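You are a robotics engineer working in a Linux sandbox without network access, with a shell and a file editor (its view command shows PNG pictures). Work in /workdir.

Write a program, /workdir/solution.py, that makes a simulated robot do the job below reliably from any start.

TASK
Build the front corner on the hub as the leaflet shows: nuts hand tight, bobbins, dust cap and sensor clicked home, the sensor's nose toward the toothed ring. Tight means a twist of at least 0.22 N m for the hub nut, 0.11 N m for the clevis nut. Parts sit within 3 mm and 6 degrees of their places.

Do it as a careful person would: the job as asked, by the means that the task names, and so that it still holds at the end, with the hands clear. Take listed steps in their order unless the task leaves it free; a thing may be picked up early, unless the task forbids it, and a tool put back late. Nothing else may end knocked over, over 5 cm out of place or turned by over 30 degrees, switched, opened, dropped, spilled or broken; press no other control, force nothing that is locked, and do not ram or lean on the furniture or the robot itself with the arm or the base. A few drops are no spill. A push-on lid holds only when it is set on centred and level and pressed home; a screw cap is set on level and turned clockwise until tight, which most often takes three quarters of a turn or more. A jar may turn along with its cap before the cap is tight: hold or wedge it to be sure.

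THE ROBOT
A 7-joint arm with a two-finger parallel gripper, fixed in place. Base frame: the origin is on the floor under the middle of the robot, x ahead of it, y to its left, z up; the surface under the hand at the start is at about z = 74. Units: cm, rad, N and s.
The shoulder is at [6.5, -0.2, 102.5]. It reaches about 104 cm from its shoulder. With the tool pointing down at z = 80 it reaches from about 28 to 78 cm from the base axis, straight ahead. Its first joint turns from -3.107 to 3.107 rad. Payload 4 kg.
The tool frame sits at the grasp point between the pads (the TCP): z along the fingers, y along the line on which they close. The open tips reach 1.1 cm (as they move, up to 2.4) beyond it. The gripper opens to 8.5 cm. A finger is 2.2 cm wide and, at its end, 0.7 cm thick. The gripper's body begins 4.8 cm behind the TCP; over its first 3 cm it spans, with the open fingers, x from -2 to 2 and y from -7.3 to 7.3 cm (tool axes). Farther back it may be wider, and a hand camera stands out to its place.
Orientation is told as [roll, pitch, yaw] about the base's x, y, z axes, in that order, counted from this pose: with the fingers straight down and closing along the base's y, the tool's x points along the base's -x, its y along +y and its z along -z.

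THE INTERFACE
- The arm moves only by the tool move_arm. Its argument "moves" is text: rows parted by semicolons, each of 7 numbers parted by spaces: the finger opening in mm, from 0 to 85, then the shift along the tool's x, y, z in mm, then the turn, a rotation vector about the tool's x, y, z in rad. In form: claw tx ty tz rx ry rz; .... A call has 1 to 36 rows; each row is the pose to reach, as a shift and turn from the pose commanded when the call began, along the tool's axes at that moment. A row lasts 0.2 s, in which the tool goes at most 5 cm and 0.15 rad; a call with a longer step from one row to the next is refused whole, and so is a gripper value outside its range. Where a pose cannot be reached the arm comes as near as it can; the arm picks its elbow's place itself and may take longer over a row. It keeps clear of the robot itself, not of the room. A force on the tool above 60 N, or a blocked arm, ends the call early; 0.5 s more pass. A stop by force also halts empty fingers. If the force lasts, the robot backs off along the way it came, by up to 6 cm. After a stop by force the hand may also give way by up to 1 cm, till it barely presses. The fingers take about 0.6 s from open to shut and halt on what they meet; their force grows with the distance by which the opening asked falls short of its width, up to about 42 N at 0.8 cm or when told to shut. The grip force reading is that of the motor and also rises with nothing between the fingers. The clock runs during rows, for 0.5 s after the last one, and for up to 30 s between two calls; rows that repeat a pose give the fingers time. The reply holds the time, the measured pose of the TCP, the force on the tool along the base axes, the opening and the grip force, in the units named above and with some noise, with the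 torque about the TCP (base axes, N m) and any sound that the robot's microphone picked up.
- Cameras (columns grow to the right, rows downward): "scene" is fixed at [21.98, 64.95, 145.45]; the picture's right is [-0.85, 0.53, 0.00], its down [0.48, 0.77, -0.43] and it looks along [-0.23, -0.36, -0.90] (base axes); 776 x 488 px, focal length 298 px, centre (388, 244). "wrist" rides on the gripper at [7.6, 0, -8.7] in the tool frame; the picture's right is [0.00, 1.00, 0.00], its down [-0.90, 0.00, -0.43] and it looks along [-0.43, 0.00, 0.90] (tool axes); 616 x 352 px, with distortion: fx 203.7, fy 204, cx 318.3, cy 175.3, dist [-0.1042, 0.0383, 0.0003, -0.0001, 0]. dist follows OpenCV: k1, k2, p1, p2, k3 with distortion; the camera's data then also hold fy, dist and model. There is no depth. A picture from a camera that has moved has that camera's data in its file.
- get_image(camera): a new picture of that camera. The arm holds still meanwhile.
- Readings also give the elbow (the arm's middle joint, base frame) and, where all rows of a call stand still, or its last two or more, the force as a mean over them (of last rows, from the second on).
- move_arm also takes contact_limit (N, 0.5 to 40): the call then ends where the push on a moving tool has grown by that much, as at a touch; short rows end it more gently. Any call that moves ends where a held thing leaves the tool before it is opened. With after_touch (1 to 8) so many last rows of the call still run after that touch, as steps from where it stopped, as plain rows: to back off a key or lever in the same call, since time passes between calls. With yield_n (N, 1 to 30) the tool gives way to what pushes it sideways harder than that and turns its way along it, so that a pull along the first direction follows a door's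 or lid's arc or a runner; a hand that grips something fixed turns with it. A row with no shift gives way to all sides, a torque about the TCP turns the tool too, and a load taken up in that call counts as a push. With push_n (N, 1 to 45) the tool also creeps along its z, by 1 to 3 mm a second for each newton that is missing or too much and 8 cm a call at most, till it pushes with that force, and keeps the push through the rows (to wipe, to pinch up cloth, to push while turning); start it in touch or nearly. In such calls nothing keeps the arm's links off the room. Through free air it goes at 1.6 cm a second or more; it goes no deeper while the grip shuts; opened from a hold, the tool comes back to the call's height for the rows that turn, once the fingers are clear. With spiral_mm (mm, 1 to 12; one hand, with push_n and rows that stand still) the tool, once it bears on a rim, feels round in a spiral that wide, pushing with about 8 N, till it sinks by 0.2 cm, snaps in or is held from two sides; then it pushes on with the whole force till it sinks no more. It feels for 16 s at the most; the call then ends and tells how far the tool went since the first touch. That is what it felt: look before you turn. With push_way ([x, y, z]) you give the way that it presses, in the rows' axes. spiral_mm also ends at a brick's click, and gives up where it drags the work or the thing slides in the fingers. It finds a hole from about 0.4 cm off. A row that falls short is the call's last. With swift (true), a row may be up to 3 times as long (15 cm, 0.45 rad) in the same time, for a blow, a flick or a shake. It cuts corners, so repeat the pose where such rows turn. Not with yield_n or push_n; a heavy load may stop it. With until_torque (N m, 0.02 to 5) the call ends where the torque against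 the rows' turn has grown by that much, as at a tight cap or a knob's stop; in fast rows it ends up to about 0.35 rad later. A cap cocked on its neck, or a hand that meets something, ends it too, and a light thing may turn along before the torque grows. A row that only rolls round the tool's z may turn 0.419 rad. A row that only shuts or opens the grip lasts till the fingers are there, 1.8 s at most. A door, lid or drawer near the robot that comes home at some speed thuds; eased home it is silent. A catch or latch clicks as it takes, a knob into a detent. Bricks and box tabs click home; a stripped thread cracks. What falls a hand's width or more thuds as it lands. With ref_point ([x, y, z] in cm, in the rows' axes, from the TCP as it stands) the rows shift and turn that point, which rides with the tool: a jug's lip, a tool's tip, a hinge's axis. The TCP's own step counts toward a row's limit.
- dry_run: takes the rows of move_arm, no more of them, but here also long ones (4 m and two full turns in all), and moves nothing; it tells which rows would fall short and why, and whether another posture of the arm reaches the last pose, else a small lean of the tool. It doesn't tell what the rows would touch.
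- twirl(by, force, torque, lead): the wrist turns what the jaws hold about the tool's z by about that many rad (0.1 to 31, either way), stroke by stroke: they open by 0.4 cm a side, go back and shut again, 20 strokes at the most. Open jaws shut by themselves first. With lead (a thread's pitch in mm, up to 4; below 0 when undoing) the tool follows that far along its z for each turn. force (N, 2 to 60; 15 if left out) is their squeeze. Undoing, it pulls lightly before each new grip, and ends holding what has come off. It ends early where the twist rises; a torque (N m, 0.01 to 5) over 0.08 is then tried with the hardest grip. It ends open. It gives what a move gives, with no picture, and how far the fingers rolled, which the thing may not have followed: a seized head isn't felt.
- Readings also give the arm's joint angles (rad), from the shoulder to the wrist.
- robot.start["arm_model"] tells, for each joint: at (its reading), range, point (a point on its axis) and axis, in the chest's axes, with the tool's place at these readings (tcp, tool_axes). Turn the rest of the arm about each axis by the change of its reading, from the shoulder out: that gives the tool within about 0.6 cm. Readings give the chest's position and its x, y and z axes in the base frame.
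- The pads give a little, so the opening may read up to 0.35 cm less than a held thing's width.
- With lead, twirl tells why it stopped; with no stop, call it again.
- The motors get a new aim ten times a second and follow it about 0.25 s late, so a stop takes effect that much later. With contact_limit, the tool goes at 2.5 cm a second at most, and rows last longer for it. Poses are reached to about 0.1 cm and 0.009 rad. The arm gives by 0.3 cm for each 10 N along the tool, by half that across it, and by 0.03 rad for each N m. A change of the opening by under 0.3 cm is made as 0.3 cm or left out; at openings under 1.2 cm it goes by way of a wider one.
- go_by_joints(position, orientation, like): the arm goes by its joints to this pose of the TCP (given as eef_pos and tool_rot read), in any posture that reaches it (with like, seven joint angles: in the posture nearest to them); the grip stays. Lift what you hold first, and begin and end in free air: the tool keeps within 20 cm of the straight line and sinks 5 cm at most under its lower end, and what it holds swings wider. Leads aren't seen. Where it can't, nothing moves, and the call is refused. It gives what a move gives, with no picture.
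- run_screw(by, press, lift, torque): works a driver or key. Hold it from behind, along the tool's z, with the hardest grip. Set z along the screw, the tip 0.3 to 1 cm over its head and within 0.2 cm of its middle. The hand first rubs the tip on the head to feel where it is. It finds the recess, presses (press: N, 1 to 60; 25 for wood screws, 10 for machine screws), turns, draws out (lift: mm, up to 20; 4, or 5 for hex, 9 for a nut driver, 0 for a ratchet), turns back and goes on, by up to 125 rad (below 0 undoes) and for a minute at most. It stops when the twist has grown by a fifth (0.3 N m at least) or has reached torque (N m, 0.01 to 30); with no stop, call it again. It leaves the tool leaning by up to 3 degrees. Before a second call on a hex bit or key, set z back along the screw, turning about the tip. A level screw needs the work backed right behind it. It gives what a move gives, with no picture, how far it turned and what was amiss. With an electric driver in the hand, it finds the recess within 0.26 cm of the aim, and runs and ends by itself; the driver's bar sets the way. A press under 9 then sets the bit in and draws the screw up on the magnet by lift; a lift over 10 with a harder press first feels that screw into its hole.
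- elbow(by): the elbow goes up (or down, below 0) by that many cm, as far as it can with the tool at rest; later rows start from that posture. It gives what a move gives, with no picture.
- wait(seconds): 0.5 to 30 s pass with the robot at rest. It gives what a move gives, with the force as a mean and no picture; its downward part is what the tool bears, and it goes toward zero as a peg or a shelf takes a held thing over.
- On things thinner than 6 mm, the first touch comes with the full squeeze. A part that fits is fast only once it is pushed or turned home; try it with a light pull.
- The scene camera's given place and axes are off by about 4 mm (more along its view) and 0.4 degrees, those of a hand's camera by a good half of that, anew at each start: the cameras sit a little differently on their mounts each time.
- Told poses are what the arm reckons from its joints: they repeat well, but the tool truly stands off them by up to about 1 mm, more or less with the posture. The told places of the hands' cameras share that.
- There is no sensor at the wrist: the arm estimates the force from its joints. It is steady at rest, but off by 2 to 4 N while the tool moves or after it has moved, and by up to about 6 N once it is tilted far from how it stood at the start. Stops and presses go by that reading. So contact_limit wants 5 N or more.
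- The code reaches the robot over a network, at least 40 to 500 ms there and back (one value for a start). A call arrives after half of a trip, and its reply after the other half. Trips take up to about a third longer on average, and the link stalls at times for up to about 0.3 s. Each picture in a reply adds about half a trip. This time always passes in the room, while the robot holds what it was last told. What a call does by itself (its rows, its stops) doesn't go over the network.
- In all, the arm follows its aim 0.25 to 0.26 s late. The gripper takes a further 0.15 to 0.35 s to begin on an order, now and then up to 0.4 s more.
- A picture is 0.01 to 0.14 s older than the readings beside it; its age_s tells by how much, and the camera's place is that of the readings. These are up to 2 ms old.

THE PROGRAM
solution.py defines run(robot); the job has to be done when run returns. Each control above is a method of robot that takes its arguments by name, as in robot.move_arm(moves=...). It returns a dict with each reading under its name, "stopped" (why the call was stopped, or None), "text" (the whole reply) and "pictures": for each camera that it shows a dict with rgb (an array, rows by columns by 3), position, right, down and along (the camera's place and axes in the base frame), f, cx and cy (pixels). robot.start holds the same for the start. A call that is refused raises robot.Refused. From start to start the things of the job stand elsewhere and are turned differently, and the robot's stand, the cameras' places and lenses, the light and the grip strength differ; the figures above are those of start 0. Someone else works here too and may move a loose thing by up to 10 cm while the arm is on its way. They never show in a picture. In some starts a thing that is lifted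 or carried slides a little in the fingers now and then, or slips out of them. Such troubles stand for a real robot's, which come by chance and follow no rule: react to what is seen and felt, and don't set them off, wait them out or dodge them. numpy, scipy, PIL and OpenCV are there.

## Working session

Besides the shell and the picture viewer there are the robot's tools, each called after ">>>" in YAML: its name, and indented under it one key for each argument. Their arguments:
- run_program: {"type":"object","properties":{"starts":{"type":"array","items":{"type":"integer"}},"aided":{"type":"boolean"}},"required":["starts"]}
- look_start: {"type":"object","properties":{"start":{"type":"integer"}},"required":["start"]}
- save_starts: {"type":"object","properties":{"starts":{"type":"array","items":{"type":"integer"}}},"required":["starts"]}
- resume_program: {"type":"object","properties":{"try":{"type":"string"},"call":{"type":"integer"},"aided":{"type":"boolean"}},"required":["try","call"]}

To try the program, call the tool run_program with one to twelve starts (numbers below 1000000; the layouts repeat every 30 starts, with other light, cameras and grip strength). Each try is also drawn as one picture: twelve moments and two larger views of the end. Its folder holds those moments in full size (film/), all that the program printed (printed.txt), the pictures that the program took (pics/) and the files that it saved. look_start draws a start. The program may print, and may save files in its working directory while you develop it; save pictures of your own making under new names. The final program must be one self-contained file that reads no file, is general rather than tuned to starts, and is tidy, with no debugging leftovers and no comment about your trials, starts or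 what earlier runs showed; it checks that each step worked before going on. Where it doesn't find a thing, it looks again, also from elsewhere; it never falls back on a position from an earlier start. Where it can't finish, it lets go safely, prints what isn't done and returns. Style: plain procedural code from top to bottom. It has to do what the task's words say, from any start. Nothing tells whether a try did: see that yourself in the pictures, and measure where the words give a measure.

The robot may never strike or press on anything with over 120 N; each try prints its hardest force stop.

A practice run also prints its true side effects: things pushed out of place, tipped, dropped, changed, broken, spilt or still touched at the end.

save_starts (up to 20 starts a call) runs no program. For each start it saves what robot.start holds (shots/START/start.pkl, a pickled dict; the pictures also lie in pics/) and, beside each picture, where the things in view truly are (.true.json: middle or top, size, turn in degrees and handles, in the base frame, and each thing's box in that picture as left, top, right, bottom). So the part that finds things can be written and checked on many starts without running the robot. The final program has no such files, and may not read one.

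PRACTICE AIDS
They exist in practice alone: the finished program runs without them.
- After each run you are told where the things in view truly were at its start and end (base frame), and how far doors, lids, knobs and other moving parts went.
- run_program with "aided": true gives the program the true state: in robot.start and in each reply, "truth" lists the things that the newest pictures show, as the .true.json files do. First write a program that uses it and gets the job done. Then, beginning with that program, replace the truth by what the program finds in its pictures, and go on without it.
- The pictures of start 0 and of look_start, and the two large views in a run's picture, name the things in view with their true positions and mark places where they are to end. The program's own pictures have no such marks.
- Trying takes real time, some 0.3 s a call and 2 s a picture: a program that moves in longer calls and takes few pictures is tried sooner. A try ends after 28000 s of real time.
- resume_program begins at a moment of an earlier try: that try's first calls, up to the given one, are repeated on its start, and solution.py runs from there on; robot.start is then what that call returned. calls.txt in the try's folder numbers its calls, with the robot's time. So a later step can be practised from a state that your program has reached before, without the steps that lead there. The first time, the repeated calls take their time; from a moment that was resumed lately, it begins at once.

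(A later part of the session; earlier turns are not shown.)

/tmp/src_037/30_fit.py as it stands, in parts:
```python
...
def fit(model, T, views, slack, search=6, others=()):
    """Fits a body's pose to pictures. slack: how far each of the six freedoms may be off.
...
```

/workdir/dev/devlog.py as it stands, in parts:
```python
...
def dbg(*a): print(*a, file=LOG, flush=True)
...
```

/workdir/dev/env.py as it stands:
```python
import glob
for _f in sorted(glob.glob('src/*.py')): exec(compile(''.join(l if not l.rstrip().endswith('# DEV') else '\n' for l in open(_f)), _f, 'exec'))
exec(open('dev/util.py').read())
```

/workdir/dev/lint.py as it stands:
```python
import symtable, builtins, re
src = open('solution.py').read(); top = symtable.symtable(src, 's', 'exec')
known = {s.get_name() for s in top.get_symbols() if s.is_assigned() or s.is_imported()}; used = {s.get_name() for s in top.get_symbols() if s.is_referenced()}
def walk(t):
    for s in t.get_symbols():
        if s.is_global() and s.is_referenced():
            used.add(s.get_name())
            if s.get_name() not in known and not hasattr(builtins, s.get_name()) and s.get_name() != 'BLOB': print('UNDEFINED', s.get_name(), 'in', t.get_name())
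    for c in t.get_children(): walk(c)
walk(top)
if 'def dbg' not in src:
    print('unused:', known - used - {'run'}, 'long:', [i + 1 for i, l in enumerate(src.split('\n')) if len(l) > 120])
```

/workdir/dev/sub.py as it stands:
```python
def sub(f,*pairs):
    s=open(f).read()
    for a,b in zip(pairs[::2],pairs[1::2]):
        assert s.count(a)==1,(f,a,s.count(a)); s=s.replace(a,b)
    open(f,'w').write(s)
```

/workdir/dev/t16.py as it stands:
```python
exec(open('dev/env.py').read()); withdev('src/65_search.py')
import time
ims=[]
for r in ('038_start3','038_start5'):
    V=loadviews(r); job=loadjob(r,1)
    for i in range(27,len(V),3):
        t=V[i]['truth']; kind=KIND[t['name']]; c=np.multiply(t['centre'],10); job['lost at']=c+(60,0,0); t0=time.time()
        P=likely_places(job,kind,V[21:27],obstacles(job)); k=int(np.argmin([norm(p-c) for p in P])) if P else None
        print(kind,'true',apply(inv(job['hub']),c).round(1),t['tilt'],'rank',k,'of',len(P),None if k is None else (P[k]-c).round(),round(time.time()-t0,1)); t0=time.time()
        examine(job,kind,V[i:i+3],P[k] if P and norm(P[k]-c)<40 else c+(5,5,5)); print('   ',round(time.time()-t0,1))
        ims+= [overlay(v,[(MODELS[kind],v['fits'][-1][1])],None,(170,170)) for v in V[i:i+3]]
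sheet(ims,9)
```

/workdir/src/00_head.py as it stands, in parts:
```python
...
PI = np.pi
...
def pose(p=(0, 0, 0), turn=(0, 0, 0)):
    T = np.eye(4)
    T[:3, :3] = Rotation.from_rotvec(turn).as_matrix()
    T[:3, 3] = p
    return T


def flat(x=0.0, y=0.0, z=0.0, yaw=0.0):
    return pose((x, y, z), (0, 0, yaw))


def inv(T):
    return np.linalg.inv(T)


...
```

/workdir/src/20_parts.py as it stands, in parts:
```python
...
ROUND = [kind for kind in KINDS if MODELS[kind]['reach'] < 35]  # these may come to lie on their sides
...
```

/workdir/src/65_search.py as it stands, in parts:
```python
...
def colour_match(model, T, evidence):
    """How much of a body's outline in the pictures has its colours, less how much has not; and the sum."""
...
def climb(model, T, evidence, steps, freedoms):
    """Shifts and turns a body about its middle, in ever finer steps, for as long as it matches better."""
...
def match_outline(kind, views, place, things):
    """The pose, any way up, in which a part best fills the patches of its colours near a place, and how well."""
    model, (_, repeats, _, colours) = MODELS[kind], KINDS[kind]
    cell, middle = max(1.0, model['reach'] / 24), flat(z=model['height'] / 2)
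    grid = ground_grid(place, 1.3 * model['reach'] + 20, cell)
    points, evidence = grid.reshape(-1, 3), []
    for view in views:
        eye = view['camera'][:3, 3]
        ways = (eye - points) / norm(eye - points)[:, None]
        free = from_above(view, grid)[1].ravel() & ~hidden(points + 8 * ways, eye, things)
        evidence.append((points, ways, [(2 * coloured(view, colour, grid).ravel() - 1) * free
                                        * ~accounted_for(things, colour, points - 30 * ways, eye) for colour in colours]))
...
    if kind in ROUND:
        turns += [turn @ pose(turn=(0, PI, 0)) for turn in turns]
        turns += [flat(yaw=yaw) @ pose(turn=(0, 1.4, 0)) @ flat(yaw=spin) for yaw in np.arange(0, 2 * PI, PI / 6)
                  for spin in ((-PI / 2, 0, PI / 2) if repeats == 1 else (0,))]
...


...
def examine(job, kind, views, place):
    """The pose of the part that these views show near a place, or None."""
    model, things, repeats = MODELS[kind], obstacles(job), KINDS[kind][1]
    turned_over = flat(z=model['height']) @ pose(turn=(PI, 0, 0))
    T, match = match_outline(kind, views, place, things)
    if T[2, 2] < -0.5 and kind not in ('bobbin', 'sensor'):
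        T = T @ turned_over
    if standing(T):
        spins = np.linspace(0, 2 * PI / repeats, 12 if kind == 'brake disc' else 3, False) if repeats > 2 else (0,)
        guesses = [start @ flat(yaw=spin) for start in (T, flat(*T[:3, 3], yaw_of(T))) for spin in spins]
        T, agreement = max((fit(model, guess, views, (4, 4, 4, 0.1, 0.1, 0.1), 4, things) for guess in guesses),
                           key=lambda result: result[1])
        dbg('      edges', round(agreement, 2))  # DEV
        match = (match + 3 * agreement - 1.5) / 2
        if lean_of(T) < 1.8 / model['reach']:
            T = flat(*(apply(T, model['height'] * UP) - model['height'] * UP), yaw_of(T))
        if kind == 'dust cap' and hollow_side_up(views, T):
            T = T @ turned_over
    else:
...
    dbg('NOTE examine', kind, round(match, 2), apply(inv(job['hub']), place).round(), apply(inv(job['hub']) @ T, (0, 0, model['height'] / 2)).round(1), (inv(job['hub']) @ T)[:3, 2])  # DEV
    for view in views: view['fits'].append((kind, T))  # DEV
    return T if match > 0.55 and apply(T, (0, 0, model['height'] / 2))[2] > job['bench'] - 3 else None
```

```bash
cd /workdir && python3 - <<'E'
exec(open('dev/sub.py').read())
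sub('src/65_search.py', '''    turns = [flat(yaw=yaw) for yaw in np.arange(0, 2 * PI / (repeats or 24), PI / 12)]
    if kind in ROUND:
        place = (climb(model, pose(place) @ inv(middle), evidence, (8, 4, 2), 3)[1] @ middle)[:3, 3]
''', '''    turns = [flat(yaw=yaw) for yaw in np.arange(0, 2 * PI / (repeats or 24), PI / 6)]
    if kind in ROUND:
''', '''    guesses = sorted((pose(place) @ turn @ inv(middle) for turn in turns),
                     key=lambda T: -colour_match(model, T, evidence)[0])
    T = max((climb(model, T, evidence, (3 * cell, 1.5 * cell), 6) for T in guesses[:4]), key=lambda trial: trial[0])[1]
    T = climb(model, T, evidence, (0.8 * cell, 0.4 * cell), 6)[1]
    balance, area = colour_match(model, T, evidence)
    return T, balance / max(area, 150)
''', '''    guesses = [pose(place) @ turn @ inv(middle) for turn in turns]
    for steps, freedoms, kept in (((5, 2), 3, 8), ((3, 1.5), 6, 2), ((0.8, 0.4), 6, 1)):
        trials = [climb(model, T, evidence, cell * np.array(steps), freedoms) for T in guesses]
        guesses = [T for _, T in sorted(trials, key=lambda trial: -trial[0])[:kept]]
    balance, area = colour_match(model, guesses[0], evidence)
    return guesses[0], balance / max(area, 150)
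''', '''            T = T @ turned_over
    dbg(''', '''            T = T @ turned_over
    else:
        seen, agreement = fit(model, T, views, (1.5, 1.5, 1.5, 0.15, 0.15, 0.15), 2.5, things)
        dbg('      edges', round(agreement, 2), (inv(job['hub']) @ T)[:3, 2])  # DEV
        T = seen if agreement > 0.8 else T
    dbg(''')
E
python3 dev/t16.py | grep -v 'hollow' | cut -c1-120 | tail -n +5
```

```text
bobbin true [84.1 46.3 20.4] 90 rank 0 of 3 [ 2. -2. -6.] 0.1
      edges 0.75 [0.96 0.25 0.12]
NOTE examine bobbin 0.76 [87. 46. 14.] [84.7 46.7 20.5] [0.96 0.25 0.12]
    1.8
bobbin true [-58.7 -20.2  18.4] 64 rank 0 of 3 [ 3. -4. -5.] 0.1
      edges 0.46 [ 0.55  0.12 -0.83]
NOTE examine bobbin 0.74 [-53. -21.  14.] [-61.5 -19.3  23.5] [ 0.55  0.12 -0.83]
    2.1
dust cap true [  72.1 -112.8    7.4] 180 rank 0 of 4 [-0. -1. -1.] 0.1
      edges 0.94
NOTE examine dust cap 0.86 [  73. -113.    7.] [  71.7 -113.2    9.2] [-0. -0. -1.]
    2.4
sensor true [113.8  52.   17.4] 90 rank 0 of 5 [-9. -3. -3.] 0.2
      edges 0.76 [-1.    0.03  0.04]
NOTE examine sensor 0.82 [110.  44.  14.] [113.8  55.7  19.3] [-1.    0.03  0.04]
    11.5
clevis nut true [ 40.3 -75.3  17.4] 90 rank 0 of 3 [-2.  0. -3.] 0.2
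      edges 0.65 [ 0.66 -0.75 -0.06]
NOTE examine clevis nut 0.56 [ 39. -76.  15.] [ 39.1 -76.5  18.2] [ 0.66 -0.75 -0.06]
    1.6
brake disc true [-236.8   44.6   18.6] 1 rank 0 of 4 [ -2.  -1. -11.] 0.2
      edges 0.99
NOTE examine brake disc 1.13 [-238.   42.    8.] [-238.3   43.5   17.1] [ 0.03 -0.    1.  ]
    3.1
seal ring true [-177.6 -125.2    4.6] 180 rank 0 of 16 [-0. -0.  2.] 0.4
      edges 1.0
NOTE examine seal ring 1.18 [-178. -126.    6.] [-178.4 -125.8    3.1] [ 0. -0.  1.]
    3.8
bobbin true [-121.7  -59.5    9.6] 63 rank 2 of 3 [-2.  1. -3.] 0.1
      edges 0.95 [-0.89 -0.13  0.43]
NOTE examine bobbin 0.89 [-124.  -61.    7.] [-122.7  -59.5    8.4] [-0.9  -0.11  0.42]
    1.7
bobbin true [  0.7 -32.1  56.6] 90 rank 0 of 3 [ 1.  2. -4.] 0.2
      edges 0.87 [ 0.66 -0.75  0.01]
NOTE examine bobbin 0.77 [ -0. -30.  52.] [ -0.7 -31.6  55.7] [ 0.64 -0.77 -0.01]
    2.0
bobbin true [-73.5  16.8  20.6] 90 rank 1 of 3 [-0. -3. -7.] 0.1
      edges 0.9 [-0.8  -0.59 -0.09]
NOTE examine bobbin 0.84 [-71.  14.  14.] [-74.8  16.5  18.8] [-0.82 -0.58 -0.02]
    2.0
sensor true [157.8  27.    7.6] 90 rank 0 of 5 [ 9. -1. -0.] 0.2
      edges 0.68 [ 0.89 -0.37 -0.27]
NOTE examine sensor 0.67 [165.  33.   7.] [155.7  24.8  10.2] [ 0.89 -0.37 -0.27]
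    12.6
```

View /workdir/view/a.jpg

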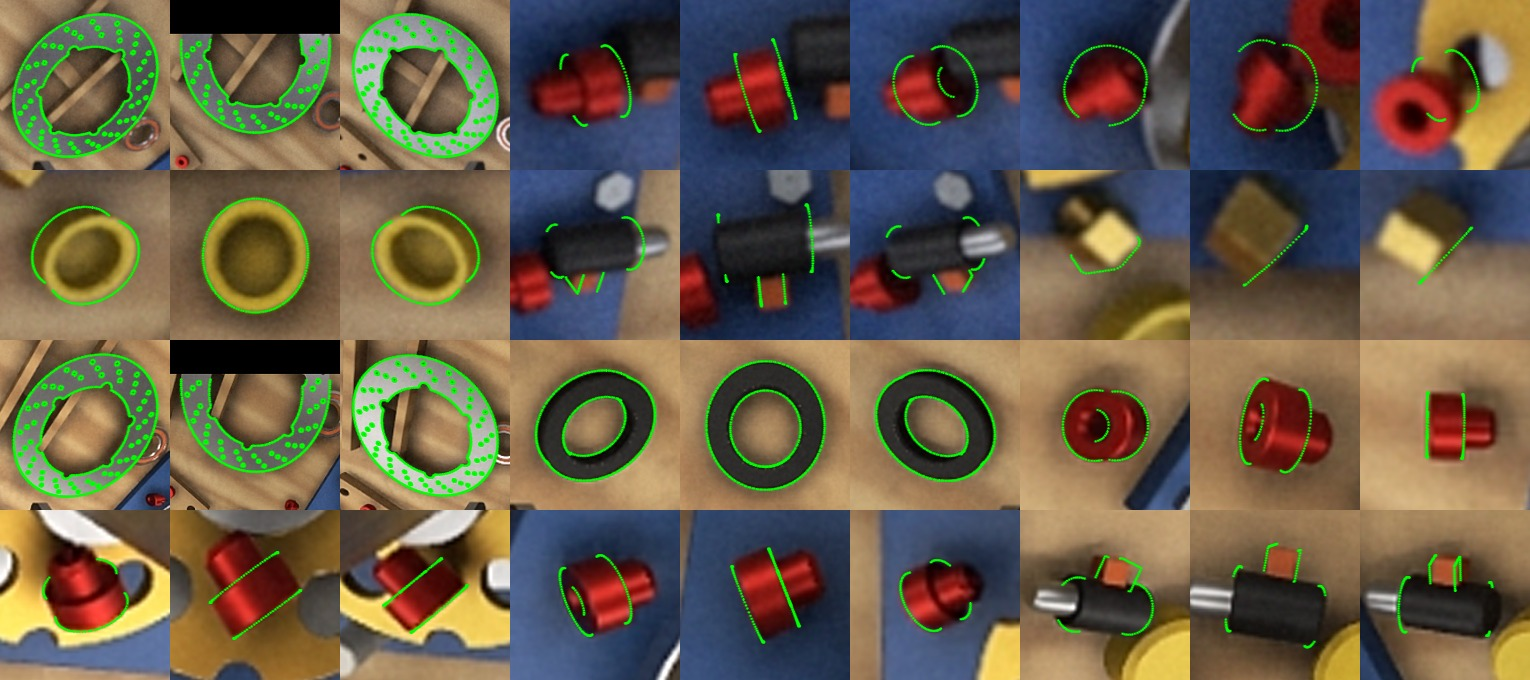

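```bash
cd /workdir && wc -l src/*.py && cat build.sh
```

```text
   83 src/00_head.py
  113 src/10_shapes.py
  109 src/20_parts.py
  114 src/30_fit.py
  213 src/40_motion.py
  111 src/50_hub.py
  140 src/60_find.py
  141 src/65_search.py
  195 src/70_pick.py
  136 src/80_place.py
   84 src/90_run.py
 1439 total
#!/bin/bash
# build.sh dev [extra files] | final
cd /workdir
if [ "$1" = final ]; then cat src/*.py | grep -v '# DEV$' > solution.py; else shift; cat src/*.py dev/devlog.py "$@" > solution.py; fi
python3 dev/lint.py; python3 -c "import solution" && date
```

```bash
cd /workdir && cat src/00_head.py src/10_shapes.py src/20_parts.py
```

```text
"""Builds the front corner on the hub, step by step as the leaflet shows.

Lengths are in mm and poses are 4 x 4 matrices in the base frame. Parts are found by colour and
outline in the wrist camera's pictures, and measured by fitting their edges to those pictures.
"""
import cv2
import numpy as np
from scipy.ndimage import map_coordinates
from scipy.spatial.transform import Rotation

PI = np.pi
UP = np.array([0.0, 0.0, 1.0])


class Setback(Exception):
    """A step did not work out."""


# ---------------------------------------------------------------- poses

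def pose(p=(0, 0, 0), turn=(0, 0, 0)):
    T = np.eye(4)
    T[:3, :3] = Rotation.from_rotvec(turn).as_matrix()
    T[:3, 3] = p
    return T


def flat(x=0.0, y=0.0, z=0.0, yaw=0.0):
    return pose((x, y, z), (0, 0, yaw))


def inv(T):
    return np.linalg.inv(T)


def apply(T, points):
    return np.asarray(points, float) @ T[:3, :3].T + T[:3, 3]


def shifted(T, by):
    return pose(by) @ T


def nudged(T, twist):
    """T shifted by twist[:3] and turned about its own origin by twist[3:], along the base axes."""
    moved = pose(turn=twist[3:]) @ T
    moved[:3, 3] = T[:3, 3] + twist[:3]
    return moved


def twist_between(A, B):
    return np.r_[B[:3, 3] - A[:3, 3], Rotation.from_matrix(B[:3, :3] @ A[:3, :3].T).as_rotvec()]


def lever(A, B):
    """Takes a twist about the origin of A to the same twist about the origin of B."""
    return np.block([[np.eye(3), np.cross(np.eye(3), (A - B)[:3, 3])], [np.zeros((3, 3)), np.eye(3)]])


def yaw_of(T):
    return np.arctan2(T[1, 0], T[0, 0])


def lean_of(T):
    return np.arccos(np.clip(abs(T[2, 2]), 0, 1))


def standing(T):
    return T[2, 2] > 0.85


def wrap(angle, period=2 * PI):
    return (angle + period / 2) % period - period / 2


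def heading(angle):
    return np.array([np.cos(angle), np.sin(angle), 0.0])


def norm(v):
    return np.linalg.norm(v, axis=-1)


# ---------------------------------------------------------------- outlines, as signed distances

def circle(r, cx=0.0, cy=0.0):
    return lambda x, y: np.hypot(x - cx, y - cy) - r


def box(x0, x1, y0, y1, corner=0.0):
    def distance(x, y):
        dx = np.maximum(x0 - x, x - x1) + corner
        dy = np.maximum(y0 - y, y - y1) + corner
        return np.hypot(np.maximum(dx, 0), np.maximum(dy, 0)) + np.minimum(np.maximum(dx, dy), 0) - corner
    return distance


def repeated(shape, count, phase=0.0):
    def distance(x, y):
        r, angle = np.hypot(x, y), wrap(np.arctan2(y, x) - phase, 2 * PI / count)
        return shape(r * np.cos(angle), r * np.sin(angle))
    return distance


def mirrored(shape):
    return lambda x, y: shape(x, np.abs(y))


def joined(*shapes):
    return lambda x, y: np.min([shape(x, y) for shape in shapes], axis=0)


def cut(shape, *holes):
    return lambda x, y: np.maximum(shape(x, y), -joined(*holes)(x, y))


def ring(outer, inner):
    return cut(circle(outer), circle(inner))


def hexagon(flats):
    return repeated(lambda x, y: x - flats / 2, 6)


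def taper(x0, half0, x1, half1):
    return lambda x, y: np.max([x0 - x, x - x1, np.abs(y) - np.interp(x, (x0, x1), (half0, half1))], axis=0)


def gear(root, tip, teeth):
    def distance(x, y):
        rise = np.clip(1.25 - 1.7 * np.abs(wrap(teeth * np.arctan2(y, x))) / PI, 0, 1)
        return np.hypot(x, y) - root - (tip - root) * rise
    return distance


def outline(shape, grid, reach, cell, spacing):
    """Points along a shape's outline, and the outward normals there."""
    loops = cv2.findContours((grid < 0).astype(np.uint8), cv2.RETR_LIST, cv2.CHAIN_APPROX_NONE)[0]
    picks = [loop[np.linspace(0, len(loop), max(8, int(len(loop) * cell / spacing)), False).astype(int), 0]
             for loop in loops if len(loop) > 8]
    points = np.vstack(picks) * cell - reach
    for _ in range(4):
        x, y = points.T
        slope = np.c_[shape(x + 0.05, y) - shape(x - 0.05, y), shape(x, y + 0.05) - shape(x, y - 0.05)] / 0.1
        size = np.maximum(norm(slope), 0.3)[:, None]
        points = points - shape(x, y)[:, None] * slope / size ** 2
    return points, slope / size


def body(reach, *layers):
    """A body made of layers (outline, bottom, top, edges), all within reach of its axis.

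    The edges that show in a picture: T all of the top outline, t and b the top and the bottom
    outline where they stand out against what is behind them.
    """
    cell, spacing = max(0.2, reach / 200), np.clip(reach / 40, 0.6, 1.6)
    axis = np.arange(-reach, reach + cell, cell)
    grids, rows = [], [np.zeros((0, 7))]
    for shape, bottom, top, edges in layers:
        grids.append(shape(*np.meshgrid(axis, axis)).astype(np.float32))
        for edge in edges:
            points, normals = outline(shape, grids[-1], reach, cell, spacing)
            tags = np.tile([bottom if edge == 'b' else top, 0, edge == 'T'], (len(points), 1))
            rows.append(np.c_[points, tags[:, 0], normals, tags[:, 1:]])
    rows = np.vstack(rows)
    radii = [np.hypot(*np.meshgrid(axis, axis))[grid < -0.1].max() for grid in grids]
    return dict(layers=layers, grids=grids, radii=radii, reach=reach, cell=cell, points=rows[:, :3],
                normals=rows[:, 3:6], creased=rows[:, 6] > 0, height=max(layer[2] for layer in layers))


def inside(model, layer, points, margin=0.0):
    near = np.clip(points[..., 1::-1], -model['reach'], model['reach'])
    index = np.moveaxis(near + model['reach'], -1, 0) / model['cell']
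    distance = map_coordinates(model['grids'][layer], index, order=1, mode='nearest')
    return distance + norm(points[..., 1::-1] - near) < margin


def pierces(model, starts, ways, near, far, layers=None):
    """Which of the rays, given in the body's frame, pass through it between these distances."""
    hit = np.zeros(len(starts), bool)
    (x, y, z), (dx, dy, dz) = starts.T, ways.T
    rise, run = np.where(np.abs(dz) < 1e-3, 1e-3, dz), np.maximum(dx * dx + dy * dy, 1e-9)
    middle = -(x * dx + y * dy) / run
    nearest = x * x + y * y - middle ** 2 * run
    for layer in layers or range(len(model['layers'])):
        _, bottom, top, _ = model['layers'][layer]
        span = np.sqrt(np.maximum(model['radii'][layer] ** 2 - nearest, 0) / run)
        a, b = (bottom + 0.03 - z) / rise, (top - 0.03 - z) / rise
        first = np.maximum(np.maximum(np.minimum(a, b), near), middle - span)
        last = np.minimum(np.minimum(np.maximum(a, b), far), middle + span)
        test = np.flatnonzero((last > first) & ~hit)
        steps = first[test, None] + (last - first)[test, None] * np.linspace(0, 1, 10)
        hit[test] = inside(model, layer, starts[test, None] + steps[..., None] * ways[test, None], -0.05).any(axis=1)
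    return hit


# ---------------------------------------------------------------- the things of the job

STUD_X, STUD_Y = -80.0, 22.0
BOBBIN_CIRCLE = 56.2
NOTCHES = repeated(circle(6.35, BOBBIN_CIRCLE), 6, PI / 6)
STUD_HOLES = mirrored(circle(4.4, 0, STUD_Y))
CLEVIS_FACE = joined(box(-15, 15, -33, 33, 5.3), mirrored(box(-45.9, 0, 7.9, 15, 1.5)), box(-19, 0, -12, 12))
DRILLINGS = [repeated(circle(2.1, 69.15 + 7 * row), 18, np.radians(5 * row)) for row in range(3)]
UPRIGHT_FACE = joined(circle(35.65), box(-70, 39, -19.1, 19.1), taper(38.3, 19.1, 110, 13), circle(13, 110),
                      box(-97, -63, -34, 34, 6))
UPRIGHT_HOLES = [circle(29.5), circle(8.7, -50), circle(5.2, 45), circle(7.8, 67), circle(6.3, 87), circle(5.3, 110)]

# The hub's frame lies on the bench under the spindle, with x toward the tall pin.
HUB = body(140, (box(-100, 128, -82, 82), 0, 8.6, 't'), (circle(48), 8.6, 25, ''),
           (repeated(circle(6, 76), 3), 8.6, 41, 't'),
           (cut(circle(55.6), NOTCHES, repeated(circle(7.3, 40), 6)), 42.5, 46.2, 't'),
           (circle(22), 47, 53, ''), (circle(15), 53, 125, ''), (circle(12), 125, 135, ''),
           (circle(9, 110), 8.6, 75, ''), (circle(4.7, 110), 75, 105, ''))

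# The leaflet's frame lies in the middle of its foot; it leans back along y.
LEAFLET = body(225, *[(box(-215, 215, 0.45 * z - 3, 200), z, z + 40, '') for z in range(0, 280, 40)])

# A part's frame lies in its underside.
MODELS = {
    'brake disc': body(94, (cut(ring(90.1, 56.4), NOTCHES, *DRILLINGS), 0, 4.6, 'T')),
    'upright': body(126, (cut(UPRIGHT_FACE, *UPRIGHT_HOLES), 13, 35, 'T'), (ring(35.6, 23), 0, 26, ''),
                    (mirrored(circle(3.6, STUD_X, STUD_Y)), 35, 59.2, 'T')),
    'bobbin': body(12, (ring(9.1, 4.1), 9.1, 18.4, 'tb'), (circle(6), 0, 9.1, '')),
    'shim': body(37, (cut(box(-14.8, 14.8, -32.8, 32.8, 4.7), STUD_HOLES), 0.2, 3.3, 'tb')),
    'spacer': body(22, (ring(19.2, 15.95), 0.25, 14.1, 'tb')),
    'hub nut': body(27, (cut(hexagon(40.75), circle(14.9), ring(40, 23.1)), 0.3, 12, 'Tb')),
    'dust cap': body(19, (circle(15.85), -0.4, 11.5, 'tb'), (circle(13), 11.5, 13, '')),
    'clevis': body(50, (cut(CLEVIS_FACE, STUD_HOLES), 0, 11.5, 't')),
    'seal ring': body(28, (ring(25.05, 15.4), 1, 6.8, 'tb')),
    'toothed ring': body(31, (cut(gear(24.9, 28, 24), circle(15.35)), 0, 9.8, 't')),
    'bearing': body(30, (ring(23.9, 19), 11.5, 13.1, 'T'), (ring(27.5, 15.3), 0, 11.5, '')),
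    'sensor': body(18, (circle(7.9), 12, 34.3, 'tb'), (box(-14.5, -7, -3.9, 3.9), 19.6, 26, 'Tb'),
                   (circle(5), 0, 12, ''), (circle(6.5), 34.3, 36, '')),
    'clevis nut': body(11, (circle(3), 11, 11, ''),
                       (cut(hexagon(13.5), circle(4.35), ring(20, 7.4)), 0, 11, 'T')),
}

# What these parts are laid out on, roughly.
RESTS = {
    'brake disc': body(100, (repeated(box(26, 38, -95, 95), 2), -16, 0, 'T')),
    'bobbin': body(35, (circle(32), -5, 9, '')),
    'sensor': body(37, (circle(34), -5, 12, '')),
    'shim': body(37, (box(-22, 22, -20, 20), -12, -1, '')),
}

# How many there are, how often each repeats in a turn, how high it lies over the bench when laid out,
# and the colours of its first layers.
KINDS = {
    'brake disc': (1, 6, 16, ('grey',)),
    'upright': (1, 1, 0, ('grey',)),
    'bobbin': (6, 0, 5, ('red', 'red')),
    'shim': (1, 2, 12, ('purple',)),
    'spacer': (1, 0, 0, ('green',)),
    'hub nut': (1, 6, 0, ('blue',)),
    'dust cap': (1, 0, 0, ('yellow',)),
    'clevis': (1, 1, 0, ('black',)),
    'seal ring': (1, 0, 0, ('black',)),
    'toothed ring': (1, 24, 0, ('black',)),
    'bearing': (2, 0, 0, ('orange',)),
    'sensor': (1, 1, 5, ('black', 'orange', 'grey')),
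    'clevis nut': (2, 6, 0, ('hollow', 'brass')),
}

# The leaflet's steps: the part, what it is fitted to, its seat there, how far above the seat it begins to
# engage, and how far above the seat the hand is done with lowering it.
STEPS = [dict(zip(('kind', 'base', 'seat', 'entry', 'short'), row)) for row in (
    ('brake disc', 'hub', flat(z=41.6), 8, 11),
    *[('bobbin', 'hub', flat(yaw=PI / 6 + k * PI / 3) @ flat(BOBBIN_CIRCLE, 0, 37), 10, 1.5)
      for k in (0, 3, 1, 4, 2, 5)],
    ('seal ring', 'hub', flat(z=53.6), 82, 57),
    ('bearing', 'hub', flat(z=62), 73, 5),
    ('spacer', 'hub', flat(z=74.5), 61, 0),
    ('upright', 'hub', flat(z=62), 73, 0),
    ('bearing', 'hub', flat(z=88.5), 47, 7),
    ('toothed ring', 'hub', flat(z=102), 33, 0),
    ('hub nut', 'hub', flat(z=112), 23, 6.3),
    ('dust cap', 'hub', flat(z=126), 9, 1),
    ('sensor', 'upright', flat(45, 0, 22.8), 12, 1.3),
    ('shim', 'upright', flat(STUD_X, 0, 35), 24, 3.5),
    ('clevis', 'upright', flat(STUD_X, 0, 38), 21, 0),
    ('clevis nut', 'upright', flat(STUD_X, STUD_Y, 50), 9, 6.2),
    ('clevis nut', 'upright', flat(STUD_X, -STUD_Y, 50), 9, 6.2))]
ROUND = [kind for kind in KINDS if MODELS[kind]['reach'] < 35]  # these may come to lie on their sides
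CLICKING = ('bobbin', 'dust cap', 'sensor')

# The pitch, and the torque to tighten to in N m: about twice the least that counts as tight.
THREADS = {'hub nut': (1.5, 0.45), 'clevis nut': (1.0, 0.22)}

# Each colour is above zero where it holds. Its arguments tell how much lighter, redder and bluer than
# the bench's wood a pixel is, as logarithms.
COLOURS = {
    'wood': lambda light, red, blue: [0.17 - blue, blue + 0.35, red + 0.2, 0.25 - red, light + 1.0],
    'grey': lambda light, red, blue: [blue - 0.17, 0.55 - blue, -0.07 - red, red + 0.4, light + 0.5],
    'black': lambda light, red, blue: [blue - 0.1, 0.65 - blue, 0.05 - red, red + 0.45, (-0.3 - light) / 2],
    'hollow': lambda light, red, blue: [(-0.85 - light) / 7, 0.45 - red, 0.55 - blue],
    'red': lambda light, red, blue: [(red - 0.5 + 0.5 * blue) / 3, 0.65 - blue],
    'orange': lambda light, red, blue: [1.3 * (red + blue - 0.16), red + 0.05, 0.45 - blue, light + 0.9],
    'yellow': lambda light, red, blue: [-0.35 - blue, red + 0.3, light + 0.4],
    'brass': lambda light, red, blue: [1.5 * (-0.15 - blue - 0.5 * red), 0.2 - red, red + 0.25],
    'green': lambda light, red, blue: [-0.35 - red, 0.2 - blue],
    'blue': lambda light, red, blue: [-0.35 - red, blue - 0.55],
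    'purple': lambda light, red, blue: [red - 0.02, blue - 0.6],
}
```

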